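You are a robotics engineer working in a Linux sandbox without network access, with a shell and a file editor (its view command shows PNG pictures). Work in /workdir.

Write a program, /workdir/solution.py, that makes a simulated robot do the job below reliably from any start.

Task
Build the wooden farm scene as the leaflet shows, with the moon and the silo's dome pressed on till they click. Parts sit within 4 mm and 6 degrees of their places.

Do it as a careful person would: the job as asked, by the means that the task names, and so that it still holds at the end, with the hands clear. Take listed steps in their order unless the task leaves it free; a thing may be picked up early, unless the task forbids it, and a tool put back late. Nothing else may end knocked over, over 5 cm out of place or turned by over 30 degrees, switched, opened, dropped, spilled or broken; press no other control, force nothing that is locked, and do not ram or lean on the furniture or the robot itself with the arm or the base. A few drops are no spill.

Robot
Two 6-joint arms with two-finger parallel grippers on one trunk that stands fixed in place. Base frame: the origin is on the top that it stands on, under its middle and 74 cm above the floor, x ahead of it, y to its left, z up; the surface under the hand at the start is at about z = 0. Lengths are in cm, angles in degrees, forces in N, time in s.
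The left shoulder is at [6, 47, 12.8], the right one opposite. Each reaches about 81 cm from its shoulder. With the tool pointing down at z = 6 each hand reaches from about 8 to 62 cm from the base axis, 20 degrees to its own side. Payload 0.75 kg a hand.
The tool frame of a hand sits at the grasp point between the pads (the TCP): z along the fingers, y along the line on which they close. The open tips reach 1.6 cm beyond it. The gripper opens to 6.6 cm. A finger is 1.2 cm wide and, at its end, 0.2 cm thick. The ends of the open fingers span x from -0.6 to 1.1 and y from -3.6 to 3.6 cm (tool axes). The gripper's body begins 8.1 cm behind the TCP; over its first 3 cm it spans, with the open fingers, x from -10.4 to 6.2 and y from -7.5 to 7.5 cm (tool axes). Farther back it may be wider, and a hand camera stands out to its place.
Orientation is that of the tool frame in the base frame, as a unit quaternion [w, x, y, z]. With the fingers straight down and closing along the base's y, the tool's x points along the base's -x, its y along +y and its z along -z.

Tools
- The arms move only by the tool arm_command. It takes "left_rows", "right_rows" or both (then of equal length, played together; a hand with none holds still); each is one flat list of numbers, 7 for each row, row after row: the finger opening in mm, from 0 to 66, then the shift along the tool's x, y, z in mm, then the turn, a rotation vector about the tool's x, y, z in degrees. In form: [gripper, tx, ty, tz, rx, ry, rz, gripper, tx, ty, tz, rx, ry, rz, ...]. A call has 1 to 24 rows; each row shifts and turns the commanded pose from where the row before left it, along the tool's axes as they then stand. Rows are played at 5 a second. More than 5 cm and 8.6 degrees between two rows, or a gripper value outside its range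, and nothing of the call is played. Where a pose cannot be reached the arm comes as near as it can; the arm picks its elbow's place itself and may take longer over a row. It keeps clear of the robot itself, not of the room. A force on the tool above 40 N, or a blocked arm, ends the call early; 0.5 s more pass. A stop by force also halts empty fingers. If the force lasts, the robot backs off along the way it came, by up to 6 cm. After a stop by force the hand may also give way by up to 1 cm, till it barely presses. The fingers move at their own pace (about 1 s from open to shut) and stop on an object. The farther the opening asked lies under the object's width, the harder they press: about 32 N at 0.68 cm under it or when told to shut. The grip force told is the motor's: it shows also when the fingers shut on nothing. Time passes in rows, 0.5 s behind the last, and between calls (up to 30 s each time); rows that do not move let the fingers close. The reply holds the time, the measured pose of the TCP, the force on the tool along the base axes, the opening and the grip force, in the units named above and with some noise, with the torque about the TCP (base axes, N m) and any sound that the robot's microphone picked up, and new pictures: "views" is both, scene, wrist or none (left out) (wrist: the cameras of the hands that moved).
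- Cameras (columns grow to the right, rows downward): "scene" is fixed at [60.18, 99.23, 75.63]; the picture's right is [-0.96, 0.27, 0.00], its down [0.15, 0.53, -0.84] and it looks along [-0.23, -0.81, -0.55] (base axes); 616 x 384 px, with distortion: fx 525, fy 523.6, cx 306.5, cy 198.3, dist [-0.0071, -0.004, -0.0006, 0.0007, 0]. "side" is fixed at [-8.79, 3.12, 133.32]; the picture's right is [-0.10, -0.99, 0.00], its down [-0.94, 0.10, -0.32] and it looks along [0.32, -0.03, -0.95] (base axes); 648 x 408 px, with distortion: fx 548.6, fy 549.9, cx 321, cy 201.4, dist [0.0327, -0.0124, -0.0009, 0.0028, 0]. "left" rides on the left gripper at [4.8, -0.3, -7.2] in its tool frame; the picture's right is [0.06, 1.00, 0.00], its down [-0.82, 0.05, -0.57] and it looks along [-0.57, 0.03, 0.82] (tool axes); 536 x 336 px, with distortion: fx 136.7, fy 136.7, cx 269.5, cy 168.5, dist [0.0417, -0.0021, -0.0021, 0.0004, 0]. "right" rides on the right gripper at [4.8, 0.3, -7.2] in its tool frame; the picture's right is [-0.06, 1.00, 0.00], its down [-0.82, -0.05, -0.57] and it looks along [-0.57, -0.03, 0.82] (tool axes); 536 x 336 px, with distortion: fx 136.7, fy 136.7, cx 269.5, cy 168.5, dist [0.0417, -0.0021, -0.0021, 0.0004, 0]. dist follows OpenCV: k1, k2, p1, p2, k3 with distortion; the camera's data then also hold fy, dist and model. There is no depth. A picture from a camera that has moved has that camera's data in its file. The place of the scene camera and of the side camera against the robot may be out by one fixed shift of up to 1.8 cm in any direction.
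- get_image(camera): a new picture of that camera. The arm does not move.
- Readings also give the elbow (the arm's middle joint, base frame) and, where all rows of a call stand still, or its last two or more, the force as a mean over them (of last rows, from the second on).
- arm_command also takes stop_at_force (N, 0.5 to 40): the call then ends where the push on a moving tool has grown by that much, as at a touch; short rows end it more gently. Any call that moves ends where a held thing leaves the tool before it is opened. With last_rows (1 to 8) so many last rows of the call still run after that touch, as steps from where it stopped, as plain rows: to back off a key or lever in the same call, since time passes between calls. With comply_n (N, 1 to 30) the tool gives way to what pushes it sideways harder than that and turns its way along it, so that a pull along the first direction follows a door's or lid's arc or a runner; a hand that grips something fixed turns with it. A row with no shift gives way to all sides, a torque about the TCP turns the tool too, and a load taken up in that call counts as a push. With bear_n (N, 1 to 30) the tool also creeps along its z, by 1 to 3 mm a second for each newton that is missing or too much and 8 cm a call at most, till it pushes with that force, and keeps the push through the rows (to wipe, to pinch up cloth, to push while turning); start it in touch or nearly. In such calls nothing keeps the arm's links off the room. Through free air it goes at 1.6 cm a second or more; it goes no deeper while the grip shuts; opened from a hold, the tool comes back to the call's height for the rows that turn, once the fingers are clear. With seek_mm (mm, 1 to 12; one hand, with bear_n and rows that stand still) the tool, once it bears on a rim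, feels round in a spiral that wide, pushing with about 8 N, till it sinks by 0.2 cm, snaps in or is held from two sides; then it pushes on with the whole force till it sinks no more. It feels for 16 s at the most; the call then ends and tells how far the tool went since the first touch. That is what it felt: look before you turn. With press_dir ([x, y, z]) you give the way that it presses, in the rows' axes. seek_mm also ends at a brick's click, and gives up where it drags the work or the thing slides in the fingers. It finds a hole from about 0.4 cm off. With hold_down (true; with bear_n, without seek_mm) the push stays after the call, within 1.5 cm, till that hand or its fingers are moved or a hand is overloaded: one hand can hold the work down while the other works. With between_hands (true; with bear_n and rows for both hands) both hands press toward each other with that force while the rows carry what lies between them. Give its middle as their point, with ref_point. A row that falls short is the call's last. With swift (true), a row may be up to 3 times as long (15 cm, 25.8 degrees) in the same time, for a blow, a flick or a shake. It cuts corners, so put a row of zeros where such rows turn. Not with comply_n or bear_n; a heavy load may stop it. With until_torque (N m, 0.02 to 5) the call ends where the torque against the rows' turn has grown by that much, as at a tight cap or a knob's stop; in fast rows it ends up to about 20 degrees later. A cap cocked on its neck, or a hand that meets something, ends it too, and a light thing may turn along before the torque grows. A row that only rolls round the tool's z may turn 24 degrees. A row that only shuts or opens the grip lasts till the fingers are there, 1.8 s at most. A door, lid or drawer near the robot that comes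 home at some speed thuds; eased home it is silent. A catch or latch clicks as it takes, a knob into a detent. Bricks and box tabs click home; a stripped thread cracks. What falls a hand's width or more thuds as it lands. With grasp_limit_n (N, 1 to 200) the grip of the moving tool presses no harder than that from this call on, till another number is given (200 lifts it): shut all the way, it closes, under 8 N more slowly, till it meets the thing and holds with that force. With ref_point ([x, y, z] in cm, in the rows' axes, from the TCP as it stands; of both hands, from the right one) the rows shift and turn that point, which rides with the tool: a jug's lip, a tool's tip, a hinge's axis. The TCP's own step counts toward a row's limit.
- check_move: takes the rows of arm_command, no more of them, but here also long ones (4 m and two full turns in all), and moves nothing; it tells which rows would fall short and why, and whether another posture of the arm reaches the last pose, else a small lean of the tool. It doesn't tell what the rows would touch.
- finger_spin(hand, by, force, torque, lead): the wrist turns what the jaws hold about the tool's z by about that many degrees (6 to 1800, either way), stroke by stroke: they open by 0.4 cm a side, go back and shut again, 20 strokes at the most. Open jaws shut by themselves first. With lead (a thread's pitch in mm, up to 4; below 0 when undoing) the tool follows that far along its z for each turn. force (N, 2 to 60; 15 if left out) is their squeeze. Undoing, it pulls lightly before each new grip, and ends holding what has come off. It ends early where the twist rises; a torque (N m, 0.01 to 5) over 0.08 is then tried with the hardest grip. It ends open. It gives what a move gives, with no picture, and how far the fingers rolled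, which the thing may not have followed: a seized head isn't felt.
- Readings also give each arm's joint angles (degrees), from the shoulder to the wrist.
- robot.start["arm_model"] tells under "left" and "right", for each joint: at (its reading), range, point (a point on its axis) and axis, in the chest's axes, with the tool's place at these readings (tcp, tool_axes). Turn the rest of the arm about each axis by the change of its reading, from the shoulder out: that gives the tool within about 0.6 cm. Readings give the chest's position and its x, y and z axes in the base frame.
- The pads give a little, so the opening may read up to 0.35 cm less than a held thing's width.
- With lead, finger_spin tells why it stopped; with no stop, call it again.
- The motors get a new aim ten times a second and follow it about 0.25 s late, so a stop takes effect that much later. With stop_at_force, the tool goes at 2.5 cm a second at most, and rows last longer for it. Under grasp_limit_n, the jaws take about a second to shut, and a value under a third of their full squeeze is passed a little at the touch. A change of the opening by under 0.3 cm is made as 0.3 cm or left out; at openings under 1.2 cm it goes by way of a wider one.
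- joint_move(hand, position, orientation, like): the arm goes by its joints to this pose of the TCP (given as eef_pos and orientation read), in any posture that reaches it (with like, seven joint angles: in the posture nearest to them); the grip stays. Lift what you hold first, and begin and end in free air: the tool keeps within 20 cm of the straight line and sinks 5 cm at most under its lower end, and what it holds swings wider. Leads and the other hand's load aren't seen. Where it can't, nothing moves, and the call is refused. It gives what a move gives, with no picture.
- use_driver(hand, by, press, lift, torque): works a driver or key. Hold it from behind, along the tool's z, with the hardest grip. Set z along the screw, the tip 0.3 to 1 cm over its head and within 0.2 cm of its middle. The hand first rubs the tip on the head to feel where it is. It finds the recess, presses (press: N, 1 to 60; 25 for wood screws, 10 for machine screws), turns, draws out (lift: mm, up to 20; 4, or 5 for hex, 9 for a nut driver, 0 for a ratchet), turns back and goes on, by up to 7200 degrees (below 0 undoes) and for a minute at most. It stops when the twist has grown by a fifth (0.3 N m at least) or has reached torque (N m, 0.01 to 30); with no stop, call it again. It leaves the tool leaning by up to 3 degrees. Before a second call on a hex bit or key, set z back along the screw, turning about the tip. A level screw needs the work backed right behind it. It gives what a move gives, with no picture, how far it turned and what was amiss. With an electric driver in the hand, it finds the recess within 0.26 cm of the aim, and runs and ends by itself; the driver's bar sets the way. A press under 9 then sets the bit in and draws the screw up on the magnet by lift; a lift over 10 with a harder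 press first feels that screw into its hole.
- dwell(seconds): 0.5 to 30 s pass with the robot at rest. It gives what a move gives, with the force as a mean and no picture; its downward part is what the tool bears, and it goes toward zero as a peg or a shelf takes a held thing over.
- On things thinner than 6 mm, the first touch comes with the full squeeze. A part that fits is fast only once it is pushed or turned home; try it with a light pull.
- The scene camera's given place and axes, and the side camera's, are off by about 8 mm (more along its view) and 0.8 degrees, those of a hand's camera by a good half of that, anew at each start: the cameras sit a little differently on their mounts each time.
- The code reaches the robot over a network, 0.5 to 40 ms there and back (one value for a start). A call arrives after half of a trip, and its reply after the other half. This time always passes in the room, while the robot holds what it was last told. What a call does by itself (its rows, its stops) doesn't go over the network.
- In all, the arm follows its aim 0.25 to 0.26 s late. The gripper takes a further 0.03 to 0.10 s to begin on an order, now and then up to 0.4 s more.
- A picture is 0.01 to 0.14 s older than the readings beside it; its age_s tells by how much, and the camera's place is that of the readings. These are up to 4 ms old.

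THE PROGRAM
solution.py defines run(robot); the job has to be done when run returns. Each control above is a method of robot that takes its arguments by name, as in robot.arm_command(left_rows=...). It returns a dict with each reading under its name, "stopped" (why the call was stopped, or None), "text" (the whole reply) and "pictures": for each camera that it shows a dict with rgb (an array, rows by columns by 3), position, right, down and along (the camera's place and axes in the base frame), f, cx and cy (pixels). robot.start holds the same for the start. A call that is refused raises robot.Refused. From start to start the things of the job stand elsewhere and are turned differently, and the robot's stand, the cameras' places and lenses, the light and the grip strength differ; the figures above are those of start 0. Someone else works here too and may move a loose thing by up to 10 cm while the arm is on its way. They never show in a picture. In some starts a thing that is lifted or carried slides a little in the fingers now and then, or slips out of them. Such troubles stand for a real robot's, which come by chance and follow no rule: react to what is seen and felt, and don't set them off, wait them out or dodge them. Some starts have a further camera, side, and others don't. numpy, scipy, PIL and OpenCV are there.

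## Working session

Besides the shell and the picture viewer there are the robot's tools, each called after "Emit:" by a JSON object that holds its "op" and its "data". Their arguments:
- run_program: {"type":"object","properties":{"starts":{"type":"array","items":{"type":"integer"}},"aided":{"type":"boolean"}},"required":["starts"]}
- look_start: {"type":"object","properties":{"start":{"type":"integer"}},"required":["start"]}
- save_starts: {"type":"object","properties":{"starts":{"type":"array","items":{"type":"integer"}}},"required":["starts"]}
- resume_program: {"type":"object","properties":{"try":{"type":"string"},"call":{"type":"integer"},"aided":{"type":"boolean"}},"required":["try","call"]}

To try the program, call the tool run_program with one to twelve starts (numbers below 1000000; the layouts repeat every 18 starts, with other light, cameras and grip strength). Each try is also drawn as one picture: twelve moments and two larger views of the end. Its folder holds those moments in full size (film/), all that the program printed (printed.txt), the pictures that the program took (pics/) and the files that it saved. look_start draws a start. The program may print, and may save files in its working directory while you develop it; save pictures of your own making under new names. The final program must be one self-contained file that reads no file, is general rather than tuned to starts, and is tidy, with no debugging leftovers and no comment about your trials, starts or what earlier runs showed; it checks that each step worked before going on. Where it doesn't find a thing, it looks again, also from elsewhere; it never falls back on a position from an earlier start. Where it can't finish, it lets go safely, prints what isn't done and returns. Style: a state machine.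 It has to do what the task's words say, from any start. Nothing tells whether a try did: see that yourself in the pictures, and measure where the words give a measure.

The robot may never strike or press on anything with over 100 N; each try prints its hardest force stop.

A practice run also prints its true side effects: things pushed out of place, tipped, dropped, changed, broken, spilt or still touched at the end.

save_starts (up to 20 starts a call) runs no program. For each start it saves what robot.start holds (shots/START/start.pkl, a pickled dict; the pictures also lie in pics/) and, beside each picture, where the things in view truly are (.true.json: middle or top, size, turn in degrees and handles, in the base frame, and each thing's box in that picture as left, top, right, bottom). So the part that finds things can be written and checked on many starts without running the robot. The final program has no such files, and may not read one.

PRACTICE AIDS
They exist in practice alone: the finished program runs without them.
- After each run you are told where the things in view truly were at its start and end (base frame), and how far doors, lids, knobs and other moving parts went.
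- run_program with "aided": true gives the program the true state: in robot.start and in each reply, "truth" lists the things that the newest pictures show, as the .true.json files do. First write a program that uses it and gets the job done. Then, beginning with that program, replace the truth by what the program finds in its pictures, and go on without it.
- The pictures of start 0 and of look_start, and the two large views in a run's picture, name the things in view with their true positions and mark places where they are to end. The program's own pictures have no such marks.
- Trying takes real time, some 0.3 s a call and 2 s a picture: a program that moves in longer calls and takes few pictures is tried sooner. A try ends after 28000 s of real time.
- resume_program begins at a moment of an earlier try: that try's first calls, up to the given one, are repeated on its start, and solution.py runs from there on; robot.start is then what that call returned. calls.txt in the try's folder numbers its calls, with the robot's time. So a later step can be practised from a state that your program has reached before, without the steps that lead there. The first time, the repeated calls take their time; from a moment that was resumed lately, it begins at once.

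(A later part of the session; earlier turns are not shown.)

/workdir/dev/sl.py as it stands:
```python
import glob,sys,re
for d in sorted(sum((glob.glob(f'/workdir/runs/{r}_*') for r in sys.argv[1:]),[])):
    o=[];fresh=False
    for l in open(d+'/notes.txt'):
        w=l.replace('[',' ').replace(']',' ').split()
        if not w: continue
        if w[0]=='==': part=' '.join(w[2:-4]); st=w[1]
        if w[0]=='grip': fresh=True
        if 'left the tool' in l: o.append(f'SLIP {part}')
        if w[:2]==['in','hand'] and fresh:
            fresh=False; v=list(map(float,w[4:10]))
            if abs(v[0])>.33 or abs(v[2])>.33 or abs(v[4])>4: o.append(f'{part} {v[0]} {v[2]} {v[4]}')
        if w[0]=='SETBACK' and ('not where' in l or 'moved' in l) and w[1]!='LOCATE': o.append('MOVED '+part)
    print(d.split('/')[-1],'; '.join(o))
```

```bash
cd /workdir/dev && ./b 041; python3 sl.py 041
```

```text
041_start100 sky:l1 moo:r1 wh:l1 ph:lr1 <431 INSERT green hill the green hill is not seen in the hand> <446 NB not in -2.07 -0.05 -1.83 2.29 17.22> <446 INSERT green hill the green hill is not seen in the hand> <523 NB not in -2.29 -0.02 -2.37 2.89 15.35> <523 INSERT green hill the green hill is not seen in the hand> <558 NB not in -2.34 0.15 -0.81 2.15 6.98> <558 NB not in -0.15 0.03 -0.71 0.73 0.33> <558 INSERT green hill the green hill is not seen in the hand> <615 INSERT green hill the green hill is not seen in the hand> <626 INSERT green hill the green hill is not seen in the hand> <630 NB parked other> calls 652
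041_start101 <57 NB hard route right> <57 NB hard route right> sky:l1 moo:r1 wh:l1 ph:lr1 gh:l1 hou:r2 sil:r1 bar:r1 hrf:r1 dom:r1(0.87 0.12 4.02) <859 NB snap -1.00 12.00> dom:r0(0.81 0.12 3.85) brf:r3 tfr:r2 lfr:r1 rfr:r2 at:r4 <1335 INSERT cow the cow is not seen in the hand> cow:l5(0.42 0.20 1.07) lfe:l2 rfe:l1 calls 1603
041_start102 tfr:aside sky:l2 moo:aside moo:r3 wh:l1 ph:lr3 gh:l1 hou:r1 sil:r2 <734 LOCATE barn the barn is not where it was> bar:r1 hrf:r1 dom:r1 <927 NB snap -1.80 19.10> dom:r0 brf:r1 tfr:r1 lfr:r1 rfr:r1 <1228 NB not in 0.38 0.77 0.09 0.27 12.72> <1228 NB not in 0.42 0.6 0.07 0.20 11.39> <1228 NB not in 0.48 0.67 0.08 0.26 12.39> at:r6 cow:l1 lfe:l1 rfe:l1 calls 1566
041_start103 sky:l2 moo:r2 wh:l1 ph:lr1 gh:l1 hou:r1 sil:r2 bar:l1 hrf:r1 dom:r1 <810 NB snap -1.00 12.50> dom:r0 brf:r1 tfr:r1 lfr:r2 rfr:r1 at:r1 cow:l1 lfe:l1 rfe:l1 calls 1368
041_start89 <105 NB tow left 32 32 0> sky:l1 <202 NB parked other> moo:r1 wh:l1 ph:lr1 gh:l1 hou:r1 sil:r2 bar:r1 hrf:r1 dom:r1(0.87 0.11 4.69) <824 NB snap -1.30 18.00> dom:r0 brf:r1 tfr:r2 lfr:r1 rfr:r2 at:r1 cow:l1 lfe:l1 rfe:l1 calls 1400
041_start93 <106 NB hard route right> sky:l11 moo:r2 wh:l1 ph:lr1 <555 NB not in 0.1 0.19 0.67 0.76 6.79> gh:l2 hou:r1 sil:r1 bar:r1 hrf:r1 dom:r1 <913 NB snap -1.40 17.90> dom:r0(0.83 0.27 0.92) brf:r1 tfr:r1 lfr:r1 rfr:r1 at:r1 cow:l1 lfe:l2(0.76 0.18 3.15) rfe:l1 calls 1478
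041_start94 sky:l1 <237 NB parked other> moo:r1(0.85 0.09 3.49) wh:l1 ph:lr1 gh:l1 hou:r1 sil:r1 bar:r2 hrf:r1 dom:r2(0.85 0.10 3.33) <868 NB snap -1.40 13.40> dom:r0 brf:r1 tfr:r1 lfr:r4 rfr:r1 at:r1 cow:l1(0.65 0.21 1.47) lfe:l1 rfe:l1 calls 1448
041_start95 bar:aside sky:l2 moo:r1 wh:l1 ph:lr1 gh:l1 hou:r1 sil:r1 bar:l1 hrf:r1 dom:r1(0.83 0.04 4.08) <819 NB snap -1.80 13.90> dom:r0(0.75 0.29 4.00) brf:r1 tfr:r1 lfr:r1 rfr:aside rfr:r1 at:r1 cow:l4(0.61 0.21 1.48) lfe:l1 rfe:l1 calls 1456
041_start96 bar:aside sky:l2 moo:r2 wh:l1 ph:lr1 gh:l1 hou:r2 sil:r1 bar:l1 hrf:r1 dom:r1(0.89 0.01 3.03) brf:l1 tfr:r1 lfr:r1 rfr:r1 at:r1 cow:l1 lfe:l1 rfe:l1 calls 1364
041_start97 <104 NB tow left 30 30 0> sky:l1 <203 NB parked other> moo:aside moo:r1 wh:l1 ph:lr1 gh:l1 hou:r1 sil:r1 bar:r1 hrf:r1 dom:r1(0.85 0.06 5.37) brf:r2 tfr:r1 lfr:r3 rfr:r1(0.65 0.20 5.55) <1136 CHECK right fir the right fir does not sit right> at:r1 cow:l1(0.64 0.23 2.48) lfe:l1 rfe:l2 calls 1433
041_start98 <57 NB hard route right> sky:l1 moo:r1 wh:l1 ph:lr1 gh:l1 hou:r1 sil:r1 <600 PICK barn the barn is not where it was> <612 LOCATE barn the barn is not where it was> bar:l1 hrf:r1 dom:r1(0.82 0.13 3.06) <799 NB snap -1.30 13.00> dom:r0 brf:r2 tfr:r1 lfr:r2 rfr:r1 at:r1 cow:l1 lfe:l1 rfe:l1 calls 1366
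041_start99 <91 NB tow right 28 28 0> sky:l1 moo:r2(0.80 0.10 4.04) <312 NB not in 0.13 0.15 0.72 0.81 4.98> <312 NB not in 0.17 0.16 0.72 0.80 4.97> wh:l3 ph:lr1 gh:l1(0.79 0.15 3.04) hou:r1 sil:r1 bar:r1 hrf:r1 dom:r1(0.90 0.09 5.64) <841 NB snap -1.40 14.00> dom:r0(0.85 0.29 3.47) brf:r1 tfr:r1 lfr:r1 rfr:r1 at:r1 cow:l1 lfe:l1 rfe:l2 calls 1400
041_start100 green hill 0.56 -0.13 15.51
041_start101 
041_start102 
041_start103 house roof 0.23 1.48 1.49; barn roof 0.13 0.36 2.17
041_start89 
041_start93 
041_start94 
041_start95 
041_start96 
041_start97 moon 0.08 0.04 -4.15
041_start98 MOVED barn
041_start99 house -0.07 0.4 0.83; barn -0.6 0.84 -1.01
```

```bash
cd /workdir/dev && ./w 041_start100 430 660 | cut -c1-220 | head -150
```

```text
== INSERT green hill call 431
in hand 0.19 219.00 [0.56 0.01 -0.13 -1.43 15.51 -0.29]
SETBACK INSERT green hill the green hill is not seen in the hand 
== RECOVER green hill call 435
plinth 0.79 0.79 [-0.09 0.04 -0.15 0.26 0.42 0.15]
== PLAN green hill call 442
plan left left False 2.11 (-4.2, 0, 5.3)
== CARRY green hill call 442
== INSERT green hill call 446
in hand 0.31 246.00 [1.53 -0.05 0.39 -1.8 2.46 -0.23]
measure 0.26 [0.14 -0.04 0.1 -1.67 0.36 -0.34] 0.89 [-0.02 -0.01 0.06 -0.04 -0.12 0.14]
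hop [-0.01 -0.02 0.22] [0.28 -0.03 -0.03]
in hand 0.40 271.25 [0.14 -0. 0.17 -1.84 1.53 -0.48]
measure 0.38 [0.32 -0.03 0.25 -3.38 1.33 -0.76] 0.87 [-0.02 0.02 -0.02 0.04 0.08 -0.09]
hop [-0.03 -0.07 0.16] [0.3 0.06 -0.47]
in hand 0.42 274.00 [0.2 0. 0.07 -0.09 1.4 -0.51]
measure 0.40 [0.19 -0.03 0.11 -3.35 2.46 -1.22] 0.88 [0.03 -0.01 -0.03 -0.03 -0.09 0.15]
hop [-0.06 -0.01 0.19] [0.26 0.29 -0.77]
in hand 0.32 253.25 [0.65 -0. 0.3 -0.06 2.23 -0.09]
measure 0.09 [0.06 -0.02 0. -1.45 -0.09 -0.58] 0.87 [-0.01 -0.03 0.01 -0.04 0.13 -0.07]
hop [-0.1 -0.03 0.11] [0.05 0.02 -1.63]
in hand 0.30 124.50 [0.04 -0. 0.93 -1.85 16.89 -0.46]
measure 0.18 [0. -0.01 -0.01 -0.67 0.53 -0.5] 0.89 [-0.02 0.03 0.01 0.06 -0.11 0.]
NB not in [-2.07 -0.05 -1.83] 2.29 17.22
in hand 0.29 220.50 [0.09 -0.03 0.1 -2.93 0.83 -0.08]
measure 0.14 [0.05 -0.02 -0.01 -1.27 -0.09 -0.52] 0.91 [0.07 0.03 -0.01 -0.03 -0.02 -0.07]
hop [0.34 0.15 1.44] [0.51 0.35 1.54]
in hand 0.11 203.75 [0.3 0.03 0.12 -0.2 11.17 0.85]
SETBACK INSERT green hill the green hill is not seen in the hand 
== RECOVER green hill call 517
plinth 0.77 0.77 [0.01 -0.1 -0.01 -0.09 0.2 -0.17]
== PLAN green hill call 519
plan left left False 1.44 (-4.2, 0, 5.3)
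== CARRY green hill call 519
== INSERT green hill call 523
in hand 0.32 232.75 [0.24 0.02 0.05 -2.45 -32.09 1.4]
measure 0.19 [-0.02 0.01 -0. -1.59 0.3 1.4] 0.85 [0. 0.01 0. -0.15 -0.33 -0.03]
hop [-0.03 -0.1 0.15] [-0.12 0.15 -1.95]
in hand 0.39 128.75 [-0.24 0.01 0.49 0.61 15.03 -0.27]
measure 0.39 [0.02 0.05 0.06 -0.26 0.39 1.22] 0.87 [-0.08 0.07 0.04 0.22 0.15 0.26]
NB not in [-2.29 -0.02 -2.37] 2.89 15.35
in hand 0.26 259.50 [0.06 -0. 0.04 -2.23 1.86 -1.02]
SETBACK INSERT green hill the green hill is not seen in the hand 
== RECOVER green hill call 547
plinth 0.73 0.73 [0.06 -0.04 -0.07 -0.04 0.02 -0.1]
== PLAN green hill call 554
plan left left False 0.99 (-4.2, 0, 5.3)
== CARRY green hill call 554
== INSERT green hill call 558
in hand 0.34 238.00 [0.25 0.03 0.23 -2.73 2.65 -0.69]
measure 0.14 [0.23 0.04 0.06 0.09 1.58 1.01] 0.89 [-0. 0.08 0.07 0.08 -0.07 0.01]
hop [-0.1 -0.11 -0.06] [-0.1 0.14 -1.66]
in hand 0.28 135.00 [-0.22 0. -0.92 -1.1 5.74 -0.91]
measure 0.28 [0.04 0.02 -0.07 -0.94 1.06 0.05] 0.90 [-0.03 -0.07 -0.02 0.03 0.06 0.25]
NB not in [-2.34 0.15 -0.81] 2.15 6.98
in hand 0.31 189.25 [0.12 0. -0.02 -1.71 2.23 -0.6]
measure 0.23 [-0.01 0.02 -0.08 0.23 -0.07 -0.05] 0.93 [0.02 0.06 0. -0.05 -0.06 -0.26]
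hop [0.01 0.01 0.17] [-0.15 0.02 -1.92]
in hand 0.23 133.25 [-0.08 0.01 0.58 -0.8 14.11 1.06]
NB not in [-0.15 0.03 -0.71] 0.73 0.33
in hand 0.20 211.25 [-0. 0.03 -0.07 -0.64 1.59 0.91]
SETBACK INSERT green hill the green hill is not seen in the hand 
== RECOVER green hill call 604
plinth 0.73 0.73 [-0.01 -0.08 -0.01 -0.09 0.2 0.08]
== PLAN green hill call 611
plan left left False 1.44 (-4.2, 0, 5.3)
== CARRY green hill call 611
== INSERT green hill call 615
in hand 0.20 205.25 [0.51 0.03 0.93 -0.85 13.21 0.85]
SETBACK INSERT green hill the green hill is not seen in the hand 
== RECOVER green hill call 620
plinth 0.78 0.78 [0.01 -0.03 -0.04 0.01 0.03 -0.09]
== PLAN green hill call 622
plan left left False 1.44 (-4.2, 0, 5.3)
== CARRY green hill call 622
== INSERT green hill call 626
in hand 0.16 212.00 [0.03 0.01 -0.37 -0.99 12.84 0.49]
SETBACK INSERT green hill the green hill is not seen in the hand 
== GIVE_UP green hill call 630
plinth 0.75 0.75 [-0.02 -0.02 -0.01 -0.03 -0.03 -0.19]
NB parked other
down [-0.07 -0.02 -0.13]
down [-0.07 -0.01 -0.1]
down [-0.09 0. -0.3]
down [-0.1 0. -0.5]
== FINISH green hill call 652
```

```bash
cd /workdir/dev && cat ana.py | head -120; wc -l src/*
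```

```text
"""offline analysis of harness logs"""
from util import *
exec(open('/workdir/dev/sol.py').read()+open('/workdir/dev/H.py').read())
class Dummy:
    Refused=OSError
    def __init__(s,st): s.start=st
    def joint_move(s,**k): pass
class Log:
    def __init__(s,pat=''):
        s.dir=sorted(glob.glob(f'/workdir/runs/{pat}*'))[-1]; vars(s).update(pickle.load(open(s.dir+'/log.pkl','rb'))); s.j=None
        if 'pics' not in vars(s): s.pics=sum((pickle.load(open(f,'rb')) for f in sorted(glob.glob(s.dir+'/log0*.pkl'))),[])
    def job(s,snap):
        s.j=s.j or Job(Dummy(s.snaps[0]['start'])); restore(s.j,snap); return s.j
    def rgb(s,k): return cv2.imdecode(s.pics[k]['pic']['rgb'],1)
    def view(s,k):
        p=s.pics[k]; j=s.job(p['snap']); v=j.rig.view(j.rig.arms[p['hand']],{**p['pic'],'rgb':s.rgb(k)}); v.no=k%len(s.pics); return v
    def show(s,f,which=0,k=4,pad=10,dots=True):
        ims=[]
        for m,(no,U,_) in enumerate(f['edges'][which]):
            im=up(s.rgb(no),k).copy()
            for g in f['edges'] if dots else ():
                for a,ok in zip(*g[m][1:]): cv2.circle(im,tuple(np.round((a+.5)*k-.5).astype(int)),1,(0,255,255) if ok else (255,0,255),-1)
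            if len(U): lo=np.maximum(U.min(0)-pad,0).astype(int)*k; hi=(U.max(0)+pad).astype(int)*k; ims.append(im[lo[1]:hi[1],lo[0]:hi[0]][::-1,::-1])
        return ims
    def trace(s,a=0,b=1e9):
        for m in s.moves:
            if a<=m[1]<=b:
                if m[0]=='move': print(m[1],m[2][:3],m[3][0],'b' if m[4] else ' ',*[f'{x:5.2f}' for x in m[5]],'|',*[f'{x:3.0f}' for x in m[7]],'|',*([f'{x:5.2f}' for x in m[9][:3]]+[f'{x:4.1f}' for x in m[9][3:]] if m[9] is not None else []))
def thumbs(ims,n,S=150):
    return grid([cv2.resize(i,None,fx=S/max(i.shape),fy=S/max(i.shape),interpolation=cv2.INTER_AREA) for i in ims],n)
def ortho(L,f,T=None,x=(-3,3),z=(-.5,5),y=-.3,k=50,which=0):
    """front view of the fitted part in each picture of fit f"""
    T=f['poses'][which] if T is None else T; X,Z=np.meshgrid(np.arange(*x,1/k),np.arange(z[1],z[0],-1/k)); ims=[]
    for no,*_ in f['edges'][which]:
        v=L.view(no)
        if unit(T[:3,3]-v.pose[:3,3])@T[:3,1]<.25: continue
        im=(255*(sample(L.rgb(no),v.project(apply(T,np.dstack([X,X*0+y,Z]))))/255)**.6).astype('u1')
        im[(abs(X-X.round())<.5/k)&(abs(Z*10-(Z*10).round())<5/k)|(abs(Z-Z.round())<.5/k)&(abs(X*10-(X*10).round())<5/k)]=(255,255,0); ims.append(im)
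    return ims
def why(j,p=None):
    S=j.scene; p=p or j.part; t=S.target(p); o=grasps(p); f=lambda st:[(round(float(c),1),s[0].arm.hand[0],round(180-tilt_of(s[0].tool))) for c,s in carries(j.arms,o,[st],2)]
    print(p.name,p.centre,'tilt',round(tilt_of(p.pose)),'axis',p.pose[:3,2],'take',f(Station(p.pose@p.turns,Obstacles(S.things(p)),LIFT)),'put',f(t),'clearings',len(S.clearings(p)))
    for n,b in dict(bag=S.bag,leaflet=S.leaflet,mat=S.mat,rack=S.rack).items(): print(' without',n,f(Station(p.pose@p.turns,Obstacles(S.things(p,b)),LIFT)),end='')
    print(' free',f(Station(p.pose@p.turns,Obstacles(S.fixed),LIFT)))
   226 src/a_base.py
   228 src/b_kit.py
   227 src/c_arm.py
   447 src/d_see.py
   192 src/e_rig.py
   155 src/f_plan.py
   196 src/g_scene.py
   702 src/h_job.py
  2373 total
```

```bash
cd /workdir/dev && ./w 041_start100 395 432 | cut -c1-220 | head -60; ./w 041_start100 0 60 | cut -c1-200 | head -70
```

```text
== CHECK ploughed hill call 398
measure 0.80 [0.04 -0.01 -0.09 -1.07 -0.65 -0.91] 0.73 [0. -0.02 -0.05 -0.22 0.01 -0.01]
CHECK 0.80 [0.04 0.07 -0.06] 0.07 1.40
== CHOOSE ploughed hill call 400
== LOCATE green hill call 400
located 0.92 [-0.09 -0.08 0.02 0.08 -0.31 0.03]
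== PLAN green hill call 410
plan left left False 4.14 (-4.2, 0, 5.3)
== PICK green hill call 410
again 0.88 49.76 64.00 [-0.03 0. 0.01 -0.01 0.04 -0.03]
grip 0.47 [0.09 0.04 0.13 -0.18 -0.09 -0.05]
== CARRY green hill call 427
== INSERT green hill call 431
in hand 0.19 219.00 [0.56 0.01 -0.13 -1.43 15.51 -0.29]
SETBACK INSERT green hill the green hill is not seen in the hand 
== CALIBRATE None call 2
misses 0.21 4
misses 0.20 8
rack 0.58 8
misses 0.25 12
misses 0.25 16
rack 0.59 16
== SURVEY None call 57
found dome 0.90 12 [31.07 -24.32 0.64] 1
found barn roof 0.86 12 [33.54 -16.58 0.74] 1
found tall fir 0.86 12 [50.46 -4.46 0.84] 0
found left fir 0.83 12 [41.02 -32.87 0.78] 1
found house roof 0.82 12 [19.92 -22.37 0.43] 10
found barn 0.82 12 [52.85 13.62 0.73] 0
found autumn tree 0.73 12 [49.44 -33.55 0.87] 1
found house 0.70 12 [34.67 -34.25 0.75] 1
found moon 0.67 12 [10.33 -26.75 -0.09] 2
found right fir 0.67 12 [60.1 -30.39 2.25] 103
found silo 0.65 12 [32.9 -28.57 0.79] 0
```

```bash
cd /workdir/dev && cat src/h_job.py
```

```text
# ---------------------------------------------------------------- the job

State = Enum("State", """CALIBRATE SURVEY CHOOSE TURN LOCATE PLAN PICK HAND_OVER SET_DOWN CARRY INSERT RELEASE PRESS
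                         CLAMP SQUEEZE CHECK INSPECT RECOVER GIVE_UP FINISH DONE""")
PATIENCE = 5


class Groping:
    """Where a seat is likely to be, around where it was seen, after the touches that missed it."""

    def __init__(self, middle=(0, 0)):
        self.spots = np.mgrid[-0.4:0.41:0.02, -0.4:0.41:0.02].transpose(1, 2, 0)
        self.odds = (1 + (norm(self.spots - middle) / 0.16) ** 2) ** -3

    def chances(self):
        chances = cv2.GaussianBlur(self.odds, (0, 0), 2.5)
        return chances / chances.max()

    def best(self):
        return self.spots.reshape(-1, 2)[self.chances().argmax()]

    def worth(self, spot):
        return self.chances().flat[norm(self.spots - spot).argmin()]

    def missed(self, spot):
        self.odds *= 1 - 0.75 * np.exp(-0.5 * (norm(self.spots - spot) / 0.06) ** 2)


class Job:
    """The state machine: each state is the method of that name, which returns the next state.

    CALIBRATE, SURVEY                   find the arms' true joint angles, the plinth and the parts
    CHOOSE, TURN                        name the next part; first slide the plinth round to face the robot
    LOCATE, PLAN, PICK                  measure the part, choose the hands and take it
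    HAND_OVER, SET_DOWN                 change the grasp, where none serves both to take and to put
    CARRY, INSERT, RELEASE, CHECK       seat it and look whether it sits right
    CLAMP, SQUEEZE                      put on the moon and make it click; PRESS makes the dome click
    INSPECT, FINISH                     look over the whole scene and park the arms
    RECOVER, GIVE_UP                    follow a step that did not work
    """

    def __init__(self, robot):
        self.scene = Scene()
        self.plinth, self.parts = self.scene.plinth, self.scene.parts
        self.rig = Rig(robot, self.scene.bodies)
        self.arms = list(self.rig.arms.values())
        self.state, self.part, self.calibrated = State.CALIBRATE, None, False
        self.sightings, self.setbacks, self.trouble = [], Counter(), None
        self.views, self.viewer, self.taken_from = [], None, None
        self.way = self.take = self.put = self.spin = self.jaws = None

    def step(self):
        try:
            self.state = getattr(self, self.state.name.lower())()
        except Exception as mishap:
            note("SETBACK", self.state.name, self.part and self.part.name, mishap, "" if isinstance(mishap, Setback) else traceback.format_exc()[-700:])
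            self.trouble = mishap if self.state is not State.RECOVER else self.trouble
            self.setbacks[self.part] += 1
            self.state = State.RECOVER if self.setbacks[self.part] <= PATIENCE else State.GIVE_UP

    def listen(self):
        """Whether the part has been heard to click."""
        self.part.clicked |= self.rig.heard and self.part.name in CLICKING
        self.rig.heard = False
        return self.part.clicked

    @property
    def elsewhere(self):
        """By how many degrees to go round for a look, so that no two attempts see a part from the same side."""
        return (0, 30, -30, 60, -60)[self.setbacks[self.part] % 5]

    def sight(self, arm, shots):
        self.rig.park(self.rig.other(arm))
        outward = self.outward(arm, self.plinth.centre)
        for azimuth, slant, distance, roll in shots:
            if self.rig.face(arm, self.plinth.pose[:3, 3], heading(outward + azimuth, slant), distance, roll):
                guess = sight_plinth(self.rig.view(arm), self.plinth.shape, self.plinth.pose if self.sightings else None)
                if guess:
                    first = self.plinth.pose if self.sightings else guess.pose
                    self.sightings.append((arm, arm.motors, guess.edges[0]))
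                    self.plinth.pose, misses = calibrate(self.arms, self.sightings, first)
                    if misses.max() > 0.6:
                        raise Setback("the views of the plinth do not agree")
        if sum(owner is arm for owner, _, _ in self.sightings) < 2:
            raise Setback("the plinth is not found")
        note("misses", misses.max(), len(misses))

    def find_rack(self):
        scene = self.scene
        for arm, read, edges in self.sightings:
            edges.view.pose, edges.view.slack = arm.frames(read + arm.offsets)[-1] @ arm.mount, (0.04, 0.15)
        guess = sight_rack([edges.view for _, _, edges in self.sightings], self.parts, [(self.plinth.shape, self.plinth.pose)])
        note("rack", guess.quality, len(self.sightings))
        if guess.quality < 0.3:
            raise Setback("the boards are not found")
        for body in (scene.rack, scene.mat, scene.leaflet, scene.bag):
            body.pose = guess.pose
        for name, at in RACK.items():
            self.parts[name].pose = guess.pose @ shift(*at, MAT)

    def calibrate(self):
        """Looks at the plinth from many sides with both hands; where no picture shows it, they look across the table for it."""
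        scene, rig = self.scene, self.rig
        patches = [green_patch(rig.view(arm, rig.robot.start["pictures"][arm.hand])) for arm in self.arms]
        area, place = max(patches, key=lambda patch: patch[0])
        self.plinth.pose = place if area > 60 and not self.setbacks else shift(35, self.elsewhere / 3, DECK)
        self.sightings = []
        for arm in self.arms[::-1]:
            self.sight(arm, [(0, 15, 31, 0), (70, 35, 34, 80), (-70, 35, 34, -80), (0, 45, 38, 20)])
        self.find_rack()
        del scene.unseen[1:]
        for arm in self.arms:
            self.sight(arm, [(0, 0, 20, -100), (90, 40, 22, 0), (-90, 40, 22, 0), (0, 30, 21, 120)])
        self.find_rack()
        ground = scene.ground(pitch=2)
        for arm in self.arms:
            views = [edges.view for owner, _, edges in self.sightings if owner is arm]
            arm.tint = colour_cast(views, ground[ground[:, 2] == MAT], scene.things())
        self.calibrated = True
        return State.SURVEY

    def sweep(self, points, distance, most=14):
        """Views from about this distance that show each of these points twice, as far as so many views can."""
        rig, views, others = self.rig, [], self.scene.things()
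        wanted, near = np.full(len(points), 2.0), norm(points[:, None] - points) < 11
        for _ in range(most):
            cluster = near[(near @ wanted ** 2).argmax()]
            if (wanted[cluster] ** 2).sum() < 10:
                break
            spot = np.average(points[cluster], 0, wanted[cluster] ** 2)
            arm = min(self.arms, key=lambda a: norm(a.shoulder - spot))
            rig.park(rig.other(arm))
            way = heading(self.outward(arm, spot) + 50 * (-1) ** len(views) + self.elsewhere, 20)
            if rig.face(arm, spot, way, distance, shown=lambda eye: np.average(unhidden(eye, points[cluster], others), 0, wanted[cluster])):
                view = rig.view(arm)
                eye = view.pose[:3, 3]
                close = norm(points - eye) < 1.45 * distance
                wanted -= close * view.inside(view.project(points), 20) * unhidden(eye, points, view.screens + others, 0.3)
                views.append(view)
            wanted = np.maximum(wanted - 0.3 * cluster, 0)
        return views

    def survey(self):
        """Looks for the parts that have no known pose: first where they are likely to be, then all over the table."""
        scene, views = self.scene, []
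        points = scene.ground(pitch=3) + 1.5 * EZ
        if self.part and self.part.last_seen is not None:
            likely = norm((points - self.part.last_seen)[:, :2]) < 16
        else:
            likely = apply(inv(scene.rack.pose), points)[:, 0] > 14
        for region, distance, least in ((likely, 26, PLAIN), (~likely, 26, PLAIN), (likely, 21, LIKE)):
            if scene.missing:
                views += self.sweep(points[region], distance)
                scene.unseen = []
                scene.identify(views, least)
        if scene.missing:
            raise Setback(f"the {scene.missing[0].name} is not found")
        return State.CHOOSE

    @staticmethod
    def outward(arm, point):
        return np.arctan2(*(point - arm.shoulder)[1::-1]) / DEG

    @property
    def due(self):
        return [part for part in self.parts.values() if not part.seated]

    def choose(self):
        """The leaflet's next part; but first the plinth has to face the robot, and nothing may be left behind it."""
        self.part, *later = self.due or [None]
        if not self.part:
            return State.INSPECT
        if self.part.name == "sky" and abs(self.scene.askew) > SQUARE:
            self.part = next(iter(self.scene.swing()[1]), None)
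        elif self.part.name == "sky":
            self.part = next((p for p in later if p.pose is not None and self.scene.shut_in(p, self.arms)), self.part)
        return State.LOCATE if self.part else State.TURN

    def find_plinth(self, views):
        """Measures the plinth anew. Returns by how many cm it has moved."""
        before = self.plinth.pose
        if not self.scene.refind_plinth(views):
            raise Setback("the plinth is not where it was")
        return norm(apply(self.plinth.pose - before, self.plinth.shape.corners)).max()

    def turn(self):
        """Takes the plinth by its back edge and slides it round, as far as one grasp allows."""
        rig, plinth = self.rig, self.plinth
        path = self.scene.swing()[0]
        arm, grasp, count = towing(self.arms, path, Obstacles(self.scene.things(plinth)))
        note("NB tow", arm.hand, count, len(path), round(180 - tilt_of(grasp)))
        rig.park(rig.other(arm))
        rig.grip(arm, WIDEST)
        if not count or not rig.travel(arm, arm.solve(plinth.pose @ grasp @ shift(z=-STAND_OFF))):
            raise Setback("there is no way to the plinth")
        if self.find_plinth([rig.view(arm)]) > 1:
            raise Setback("the plinth has moved")
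        tool = plinth.pose @ shift(y=0.28) @ grasp
        for back in (STAND_OFF, 3.5, 2.2, 1.5, 1.1, 0.5, 0):
            rig.steer(arm, tool @ shift(z=-back))
        rig.grip(arm, 0)
        note("grip", arm.width, gap(inv(plinth.pose @ grasp) @ arm.tool, np.eye(4)) / DEGS)
        for place in path[(count - 1) % 2:count:2]:
            if abs(arm.width - PLINTH_SPAN) > 0.4 or arm.tool[2, 3] > tool[2, 3] + 0.4:
                break
            rig.steer(arm, place @ grasp, blind=True)
            plinth.pose = level(arm.tool @ inv(grasp), DECK)
            note("tow", gap(place @ grasp, arm.tool) / DEGS, arm.width, arm.force)
        self.let_go(arm, PLINTH_SPAN + 0.3)
        rig.grip(arm, WIDEST)
        self.find_plinth([rig.view(arm)])
        if norm(gap(plinth.pose, path[0]) * [1, 1, 0, 0, 0, 20]) < 2:
            raise Setback("the plinth does not turn")
        return State.CHOOSE

    def look_at(self, arm, part, way, distance=19, also=()):
        """A close view of a part from about this way, or None."""
        other = self.rig.other(arm)
        screens = self.scene.things(part) + other.bodies()
        points = apply(part.pose, part.shape.points[::len(part.shape.points) // 30])
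        if self.rig.face(arm, part.centre, way, distance, shown=lambda eye: unhidden(eye, points, screens).mean(), also=also):
            return self.rig.view(arm)

    def locate(self):
        """Measures the part from close by, and looks around if it is not where it was."""
        part, scene = self.part, self.scene
        if part.pose is None:
            return State.SURVEY
        arm = self.viewer = min(self.arms, key=lambda a: norm(a.shoulder - part.centre))
        self.rig.park(self.rig.other(arm))
        outward = self.outward(arm, part.centre)
        if part.name in SLOTS:
            outward = yaw_of(part.pose) + 90
        if part.name in FRONTS:
            outward += wrap(yaw_of(part.pose) + 90 - outward, 180)
        self.views = []
        for side in (45, -45, 0, 100, -100):
            self.views += filter(None, [self.look_at(arm, part, heading(outward + side + self.elsewhere / 2, 45), 15 + part.shape.radius)])
            if len(self.views) < 2:
                continue
            guess = refind(part, part.pose, self.views, scene.things(part))
            note("located", resemblance(guess, part.colour), guess.change / DEGS)
            buried = apply(guess.pose, part.shape.corners)[:, 2].min() < scene.floor(apply(guess.pose, part.shape.centre)) - 2
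            merit = resemblance(guess, part.colour)
            if buried or merit < LIKE:
                return self.look_around()
            part.pose, part.doubtful = guess.pose, part.doubtful and merit < PLAIN
            evidence = front_evidence(part, self.views, scene.things(part)) if part.name in FRONTS else 1
            if abs(evidence) > 0.1:
                part.pose = part.pose @ turn(EZ, 180 * (evidence < 0))
                if part is self.due[0] and part.misfit[0] < 2.5:
                    self.measure(self.views, Guess(part.shape, part.pose, (0.3, 0.3, 0.5, 4, 4, 4)))
                    if not self.listen() and part.perched:
                        return State.PRESS
                    part.seated = part.sits_right
                return State.CHOOSE if part.seated else State.PLAN
        raise Setback(f"the {part.name} cannot be seen well")

    def lose(self):
        """Forgets where the part is; where it was only a poor match, that was probably something else."""
        part = self.part
        if part.doubtful:
            part.false_leads.append(part.centre)
        else:
            part.last_seen = part.centre
        part.pose, part.doubtful = None, False

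    def look_around(self):
        part, scene = self.part, self.scene
        ground = scene.ground(part, scene.rack)
        merit, place = search(part, self.views, ground[norm((ground - part.centre)[:, :2]) < 15], scene.things(part))
        note("around", merit)
        self.lose()
        part.pose = place if merit > PLAIN else None
        raise Setback(f"the {part.name} is not where it was")

    def plan(self):
        part = self.part
        if self.listen():
            raise Setback(f"the {part.name} has clicked but is not seen at its place")
        target = self.scene.target(part)
        for arm in self.arms if part.name == "moon" and part.carrier.seated else ():
            clamp = self.clamp_stance(self.rig.other(arm), [])
            if clamp:
                target.special[arm] = target.obstacles.plus(clamp.arm.bodies(clamp.arm.solve(clamp.tool), WIDEST))
        self.way = self.scene.way(part, self.arms, target, part is not self.due[0])
        self.setbacks[part] += bool(self.way and self.way.aside)
        if not self.way or self.setbacks[part] > PATIENCE:
            raise Setback(f"no hand can bring the {part.name} to its place")
< truncated lines 292-424 >
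... += [turn(axis, k * 20 * reach) for axis in axes for k in (-2, -1, 1, 2)]
            moved = best_fit(views, part.shape, [arm.tool @ slide @ arm.hold for slide in slides], loose, others, arm.tool)
            note("stick", guess.quality, guess.expected, moved.quality, moved.expected)
            guess = moved if moved.quality > guess.quality + 0.05 and moved.borne_out > guess.borne_out else guess
            if guess.quality > (0.8 if part.swivels else 0.5):
                break
        note("in hand", guess.quality, guess.expected, gap(inv(arm.tool) @ guess.pose @ inv(arm.hold), np.eye(4)) / DEGS)
        if guess.quality < 0.28:
            raise Setback(f"the {part.name} is not seen in the hand")
        hold = inv(arm.tool) @ guess.pose
        arm.hold = hold if part.swivels else squared(hold, inv(arm.grasp.tool))
        part.pose = arm.tool @ arm.hold
        return Guess(part.shape, part.pose, firm, arm.tool)

    def measure(self, views, guess):
        """Fits a guess of the part together with what it goes onto."""
        def attempt(reaches):
            under = {self.plinth: Guess(self.plinth.shape, self.plinth.pose, (0.4, 0.4, 0.15, 0.3, 0.3, 1))}
            under.setdefault(carrier, Guess(carrier.shape, carrier.pose, carrier.play, carrier.pose))
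            return under, fit(views, list(under.values()), others + [(part.shape, part.pose)], reaches)

        part, carrier, scene = self.part, self.part.carrier, self.scene
        others = scene.things(part, carrier, self.plinth)
        under, places = max(map(attempt, APPROACHES), key=lambda found: sum(g.quality for g in found[0].values()))
        fit(views, [guess, *under.values()], others, (3, 2, 1.5), places=places)
        note("measure", guess.quality, guess.change / DEGS, *[x for g in under.values() for x in (g.quality, g.change / DEGS)][-2:])
        note("pq", under[self.plinth].quality, under[self.plinth].expected, under[part.carrier].quality, under[part.carrier].expected)
        if under[self.plinth].quality < 0.4 and self.find_plinth(views) > 0.5:
            raise Setback("the plinth has moved")
        for body, found in under.items():
            scene.move(body, found.pose)
        part.pose = guess.pose

    def both_views(self):
        views = [self.rig.view(self.put.arm), self.rig.view(self.rig.other(self.put.arm))]
        views[0].slack, views[1].slack = (0.01, 0.03), (0.1, 0.25)
        return views

    def align(self, thoroughly=False):
        """Measures, with both cameras, the held part against what it goes onto; if thoroughly, also from a third side."""
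        arm, views = self.put.arm, self.both_views()
        if thoroughly:
            self.observe(views[1])
            views = self.both_views() + views[1:]
        self.measure(views, self.find_in_hand(arm, views))
        arm.hold = inv(arm.tool) @ self.part.pose
        home = arm.bodies(arm.solve(self.over(0), within=False))
        if not arm.reaches(self.over(0)) or Obstacles(self.scene.things()).clearance(home, 0.1) < -0.35:
            raise Setback(f"the {self.part.name} has shifted in the fingers")

    @property
    def offset(self):
        """Where the held part is in the axes of its seat."""
        return (inv(self.part.goal) @ self.part.pose)[:3, 3]

    def hover(self, groping):
        """Brings the part just over a likely spot."""
        part, rig, arm = self.part, self.rig, self.put.arm
        spot, axes = groping.best(), part.goal[:3, :3]
        for height in (0.75, 0.45):
            rig.steer(arm, self.over(part.depth + height, *spot))
        for enough in np.linspace(0.85, 0.4, 8):
            height = self.offset[2] - part.depth
            if height < 0.02 or (enough < 0.8 and arm.lag @ axes[:, 2] < -0.25) or (height < 0.24 and groping.worth(self.offset[:2]) > enough):
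                break
            lowered = arm.solve(shift(*axes[:, 2] * 0.7 * min(0, 0.16 - height)) @ arm.tool, within=False)
            rig.follow(arm, [lowered + arm.nimble(part.pose[:3, 3]) @ axes[:, :2] @ (spot - self.offset[:2]) * 0.7])

    def sink(self):
        """Lowers the part till it bears, only lightly if that is on the rim; tells whether it is home."""
        part, rig, arm = self.part, self.rig, self.put.arm
        start, height, up = arm.tool, self.offset[2], part.goal[:3, 2]
        arm.meant = arm.q
        for aim in np.arange(max(part.depth - 0.3, height - 0.5), -0.9, -0.2):
            before = self.offset[2]
            rig.steer(arm, shift(*up * (aim - height)) @ start, blind=True)
            now = self.offset[2]
            enough = 0.3 if abs(now - part.depth + 0.01) < 0.06 else 0.45 if now < 0.2 else 0.8
            if now - aim > enough + 0.3 * (before - now > 0.05):
                break
        return self.offset[2] < (0.45 if part.name == "dome" else 0.2)

    def gone_in(self):
        """Looks whether the part has sunk into its seat, rather than jammed or given way in the fingers."""
        arm = self.put.arm
        self.rig.relax(arm)
        views = self.both_views()
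        with contextlib.suppress(Setback):
            self.measure(views, self.find_in_hand(arm, views))
        arm.hold = inv(arm.tool) @ self.part.pose
        note("gone in" if norm(self.offset) < 0.6 and self.part.misfit[1] < (10 if self.offset[2] < 0.35 else 4) else "NB not in", self.offset, *self.part.misfit)
        return norm(self.offset) < 0.6 and self.part.misfit[1] < (10 if self.offset[2] < 0.35 else 4)

    def insert(self):
        """Tries likely spots till the part sinks in, and begins afresh from another view after every few."""
        part, rig, arm = self.part, self.rig, self.put.arm
        self.observe()
        for series in range(3):
            # A sinking hand strays away from its shoulder.
            groping = Groping(0.04 * unit(apply(inv(part.goal), arm.shoulder)[:2]))
            for touch in range(7):
                self.align(part.swivels or (series and not touch))
                self.hover(groping)
                spot = self.offset
                home = self.sink()
                note("hop", spot - [0, 0, part.depth], self.offset - [0, 0, part.depth])
                if home and self.gone_in():
                    return State.RELEASE
                groping.missed((spot + self.offset)[:2] / 2)
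                rig.steer(arm, shift(*part.goal[:3, 2] * (part.depth + 1.1 - self.offset[2])) @ arm.tool, blind=True)
        raise Setback(f"the {part.name} does not go in")

    def press(self):
        """Sets both fingertips on the dome and pushes, harder and harder and straight down, till it clicks."""
        part, rig = self.part, self.rig
        touches = [Grasp(shift(z=0.85) @ turn(EY, 180 + slant) @ shift(-0.3, 0, -1.3 - TIP), (None, EY, 1.3), abs(slant) / 8)
                   for slant in range(-12, 13, 4)]
        found = carries(self.arms, touches, [Station(part.goal @ part.turns, Obstacles(self.scene.things(part)), 0 * EZ)])
        if not found:
            raise Setback("no hand can press on the dome")
        arm, home = found[0][1][0].arm, found[0][1][0].tool
        rig.park(rig.other(arm))
        if not rig.travel(arm, arm.solve(home @ shift(z=-STAND_OFF))):
            raise Setback("there is no way to the dome")
        rig.grip(arm, touches[0].width)
        for height in (3.5, 2.2, 1.4, 0.9, 0.5):
            rig.steer(arm, shift(z=height) @ home)
        while not self.listen() and arm.lag[2] > -9 and arm.force[2] < 35 and norm(gap(home, arm.tool)[:3]) < 0.9:
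            drift = gap(home, arm.tool)
            rig.steer(arm, nudge(arm.frames(arm.meant)[-1], 0.7 * drift * [1, 1, 0, 1, 1, 1] - [0, 0, 0.4, 0, 0, 0]), blind=True)
            note("press", gap(arm.tool, home)[:3], arm.lag, arm.force, arm.width)
        note("NB snap" if part.clicked else "NB no snap", round(arm.lag[2], 1), arm.force[2])
        for height in (0.5, 2, STAND_OFF):
            rig.steer(arm, shift(z=height) @ home, blind=True)
        rig.grip(arm, WIDEST)
        if not part.clicked:
            raise Setback("the dome does not click")
        return State.CHECK

    def straddle(self, stance):
        if not stance or not self.rig.travel(stance.arm, stance.arm.solve(stance.tool @ shift(z=-8))):
            raise Setback("a hand cannot get round the moon")
        self.rig.grip(stance.arm, WIDEST)
        for back in (8, 5, 3, 1.5, 0.6, 0):
            self.rig.steer(stance.arm, stance.tool @ shift(z=-back))
        return stance

    def clamp(self):
        """The moon tips the sky back in its slot, and the free hand closes gently on the two, till the peg enters."""
        part, sky, rig, arm = self.part, self.part.carrier, self.rig, self.put.arm
        helper = rig.other(arm)
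        for _ in range(3):
            self.observe()
            self.align()
            sky.pose = sky.pose @ turn(EX, -1.5 - gap(inv(sky.goal) @ sky.pose, np.eye(4))[3] / DEG)
            rig.steer(arm, self.over(part.depth + 0.9))
            self.jaws = self.straddle(self.clamp_stance(helper, arm.bodies(arm.solve(self.over(0), within=False))))
            groping = Groping((0, -0.02))
            for _ in range(6):
                self.hover(groping)
                spot = self.offset
                for opening in (2.9, 2.55, 2.2):
                    rig.grip(helper, opening)
                note("hop", spot - [0, 0, part.depth], helper.width)
                if helper.width < 2.3:
                    return State.SQUEEZE
                groping.missed(spot[:2])
                rig.grip(helper, self.jaws.opening)
                rig.steer(arm, self.over(part.depth + 0.9), blind=True)
            rig.steer(arm, self.over(part.depth + 1.6))
            self.let_go(helper, self.jaws.opening, self.jaws.tool)
            sky.pose = sky.pose @ turn(EX, 1.5)
        raise Setback("the moon does not go onto its peg")

    def squeeze(self):
        """Presses the moon and the sky together between the fingers, if need be of both hands, so that the plinth feels no push."""
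        rig, arm, helper = self.rig, self.put.arm, self.jaws.arm
        rig.grip(helper, 0)
        note("clamped" if self.listen() else "NB no snap", helper.width)
        self.let_go(arm, self.put.opening)
        self.scene.held = None
        if not self.listen():
            second = self.straddle(self.clamp_stance(arm, helper.bodies(), circle(0, 0, 1.3, 8)))
            rig.grip(arm, 0)
            note("NB second", self.listen(), arm.width, helper.width)
            self.let_go(arm, second.opening, second.tool)
        self.let_go(helper, self.jaws.opening, self.jaws.tool)
        self.part.carrier.pose = self.part.carrier.goal
        return State.CHECK

    def release(self):
        self.let_go(self.put.arm, self.put.opening, self.over(self.offset[2]))
        self.scene.held = None
        return State.CHECK

    def check(self):
        part, views = self.part, self.both_views()
        guess = best_fit(views, part.shape, [part.goal @ self.spin, part.pose], (0.3, 0.3, 0.5, 4, 4, 4), self.scene.things(part))
        self.measure(views, guess)
        note("CHECK", guess.quality, self.offset, *part.misfit)
        if not self.listen() and part.perched:
            return State.PRESS
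        if not part.sits_right or (guess.quality < 0.35 and not part.clicked):
            raise Setback(f"the {part.name} does not sit right")
        part.seated = True
        return State.CHOOSE

    def inspect(self):
        """Looks over the finished scene; a part that is no longer at its place becomes due again."""
        rig, scene, views = self.rig, self.scene, []
        for arm in self.arms:
            rig.park(rig.other(arm))
            for azimuth, slant in ((self.outward(arm, self.plinth.centre), 45), (yaw_of(self.plinth.pose) + 90, 25)):
                if rig.face(arm, self.plinth.centre + 4 * EZ, heading(azimuth, slant), 24):
                    views.append(rig.view(arm))
        self.find_plinth(views)
        for part in self.parts.values():
            guess = best_fit(views, part.shape, [part.pose @ turn(EZ, yaw) for yaw in (0, -3, 3)], part.play, scene.things(part), part.pose)
            note("NB final" if guess.quality < 0.45 else "final", part.name, guess.quality, guess.expected, gap(inv(part.goal) @ guess.pose, np.eye(4)) / DEGS)
            part.pose = guess.pose
            part.seated = part.clicked or guess.expected < 15 or (guess.quality > 0.25 and part.twist < 5.7)
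            if not part.seated:
                self.part = part
                raise Setback(f"the {part.name} is no longer at its place")
        return State.FINISH

    def recover(self):
        """Backs the hands out after a step that did not work, and takes the job up again."""
        rig, part = self.rig, self.part
        for arm in self.arms:
            if arm.load and (self.listen() or not arm.holding):
                arm.load = None
        holders = [arm for arm in self.arms if arm.load]
        if self.scene.held and not holders:
            self.scene.held, part.pose = None, part.goal if part.misfit[0] < 3 else self.taken_from
        for arm in sorted(self.arms, key=lambda a: a in holders):
            if rig.obstacles(arm).clearance(arm.bodies(hold=arm.carried)) < 1:
                if arm in holders and (len(holders) == 1 or arm is self.put.arm):
                    rig.relax(arm)
                    self.lift(arm, 2.5 * (part.goal[:3, 2] if part.misfit[0] < 3 else EZ))
                else:
                    self.let_go(arm, arm.width + 0.8)
        if self.calibrated:
            self.scene.refind_plinth([rig.view(arm) for arm in self.arms])
        if part and part.doubtful:
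            self.lose()
        if part:
            return State.PLAN if holders else State.LOCATE
        return State.SURVEY if self.calibrated else State.CALIBRATE

    def give_up(self):
        """Says what is left, and sets down what is held: in a clearing, or else on what lies under it."""
        print(f"Stopped because {self.trouble}. Not done: {', '.join(part.name for part in self.due) or 'the last look'}.")
            self.recover()
            way = self.scene.held and self.scene.way_out(self.part, self.arms)
            if way:
                self.put = way.put
                self.set_down()
        for arm in self.arms:
                while arm.load and arm.lag[2] > -0.8:
                    self.rig.steer(arm, shift(z=-0.5) @ arm.frames(arm.meant)[-1], blind=True)
                if arm.load:
                    self.let_go(arm, arm.width + 1)
        return State.FINISH

    def finish(self):
        for arm in 2 * self.arms:
                self.rig.park(arm)
        return State.DONE


def run(robot):
    job = Job(robot)
    while job.state is not State.DONE:
        job.step()
```

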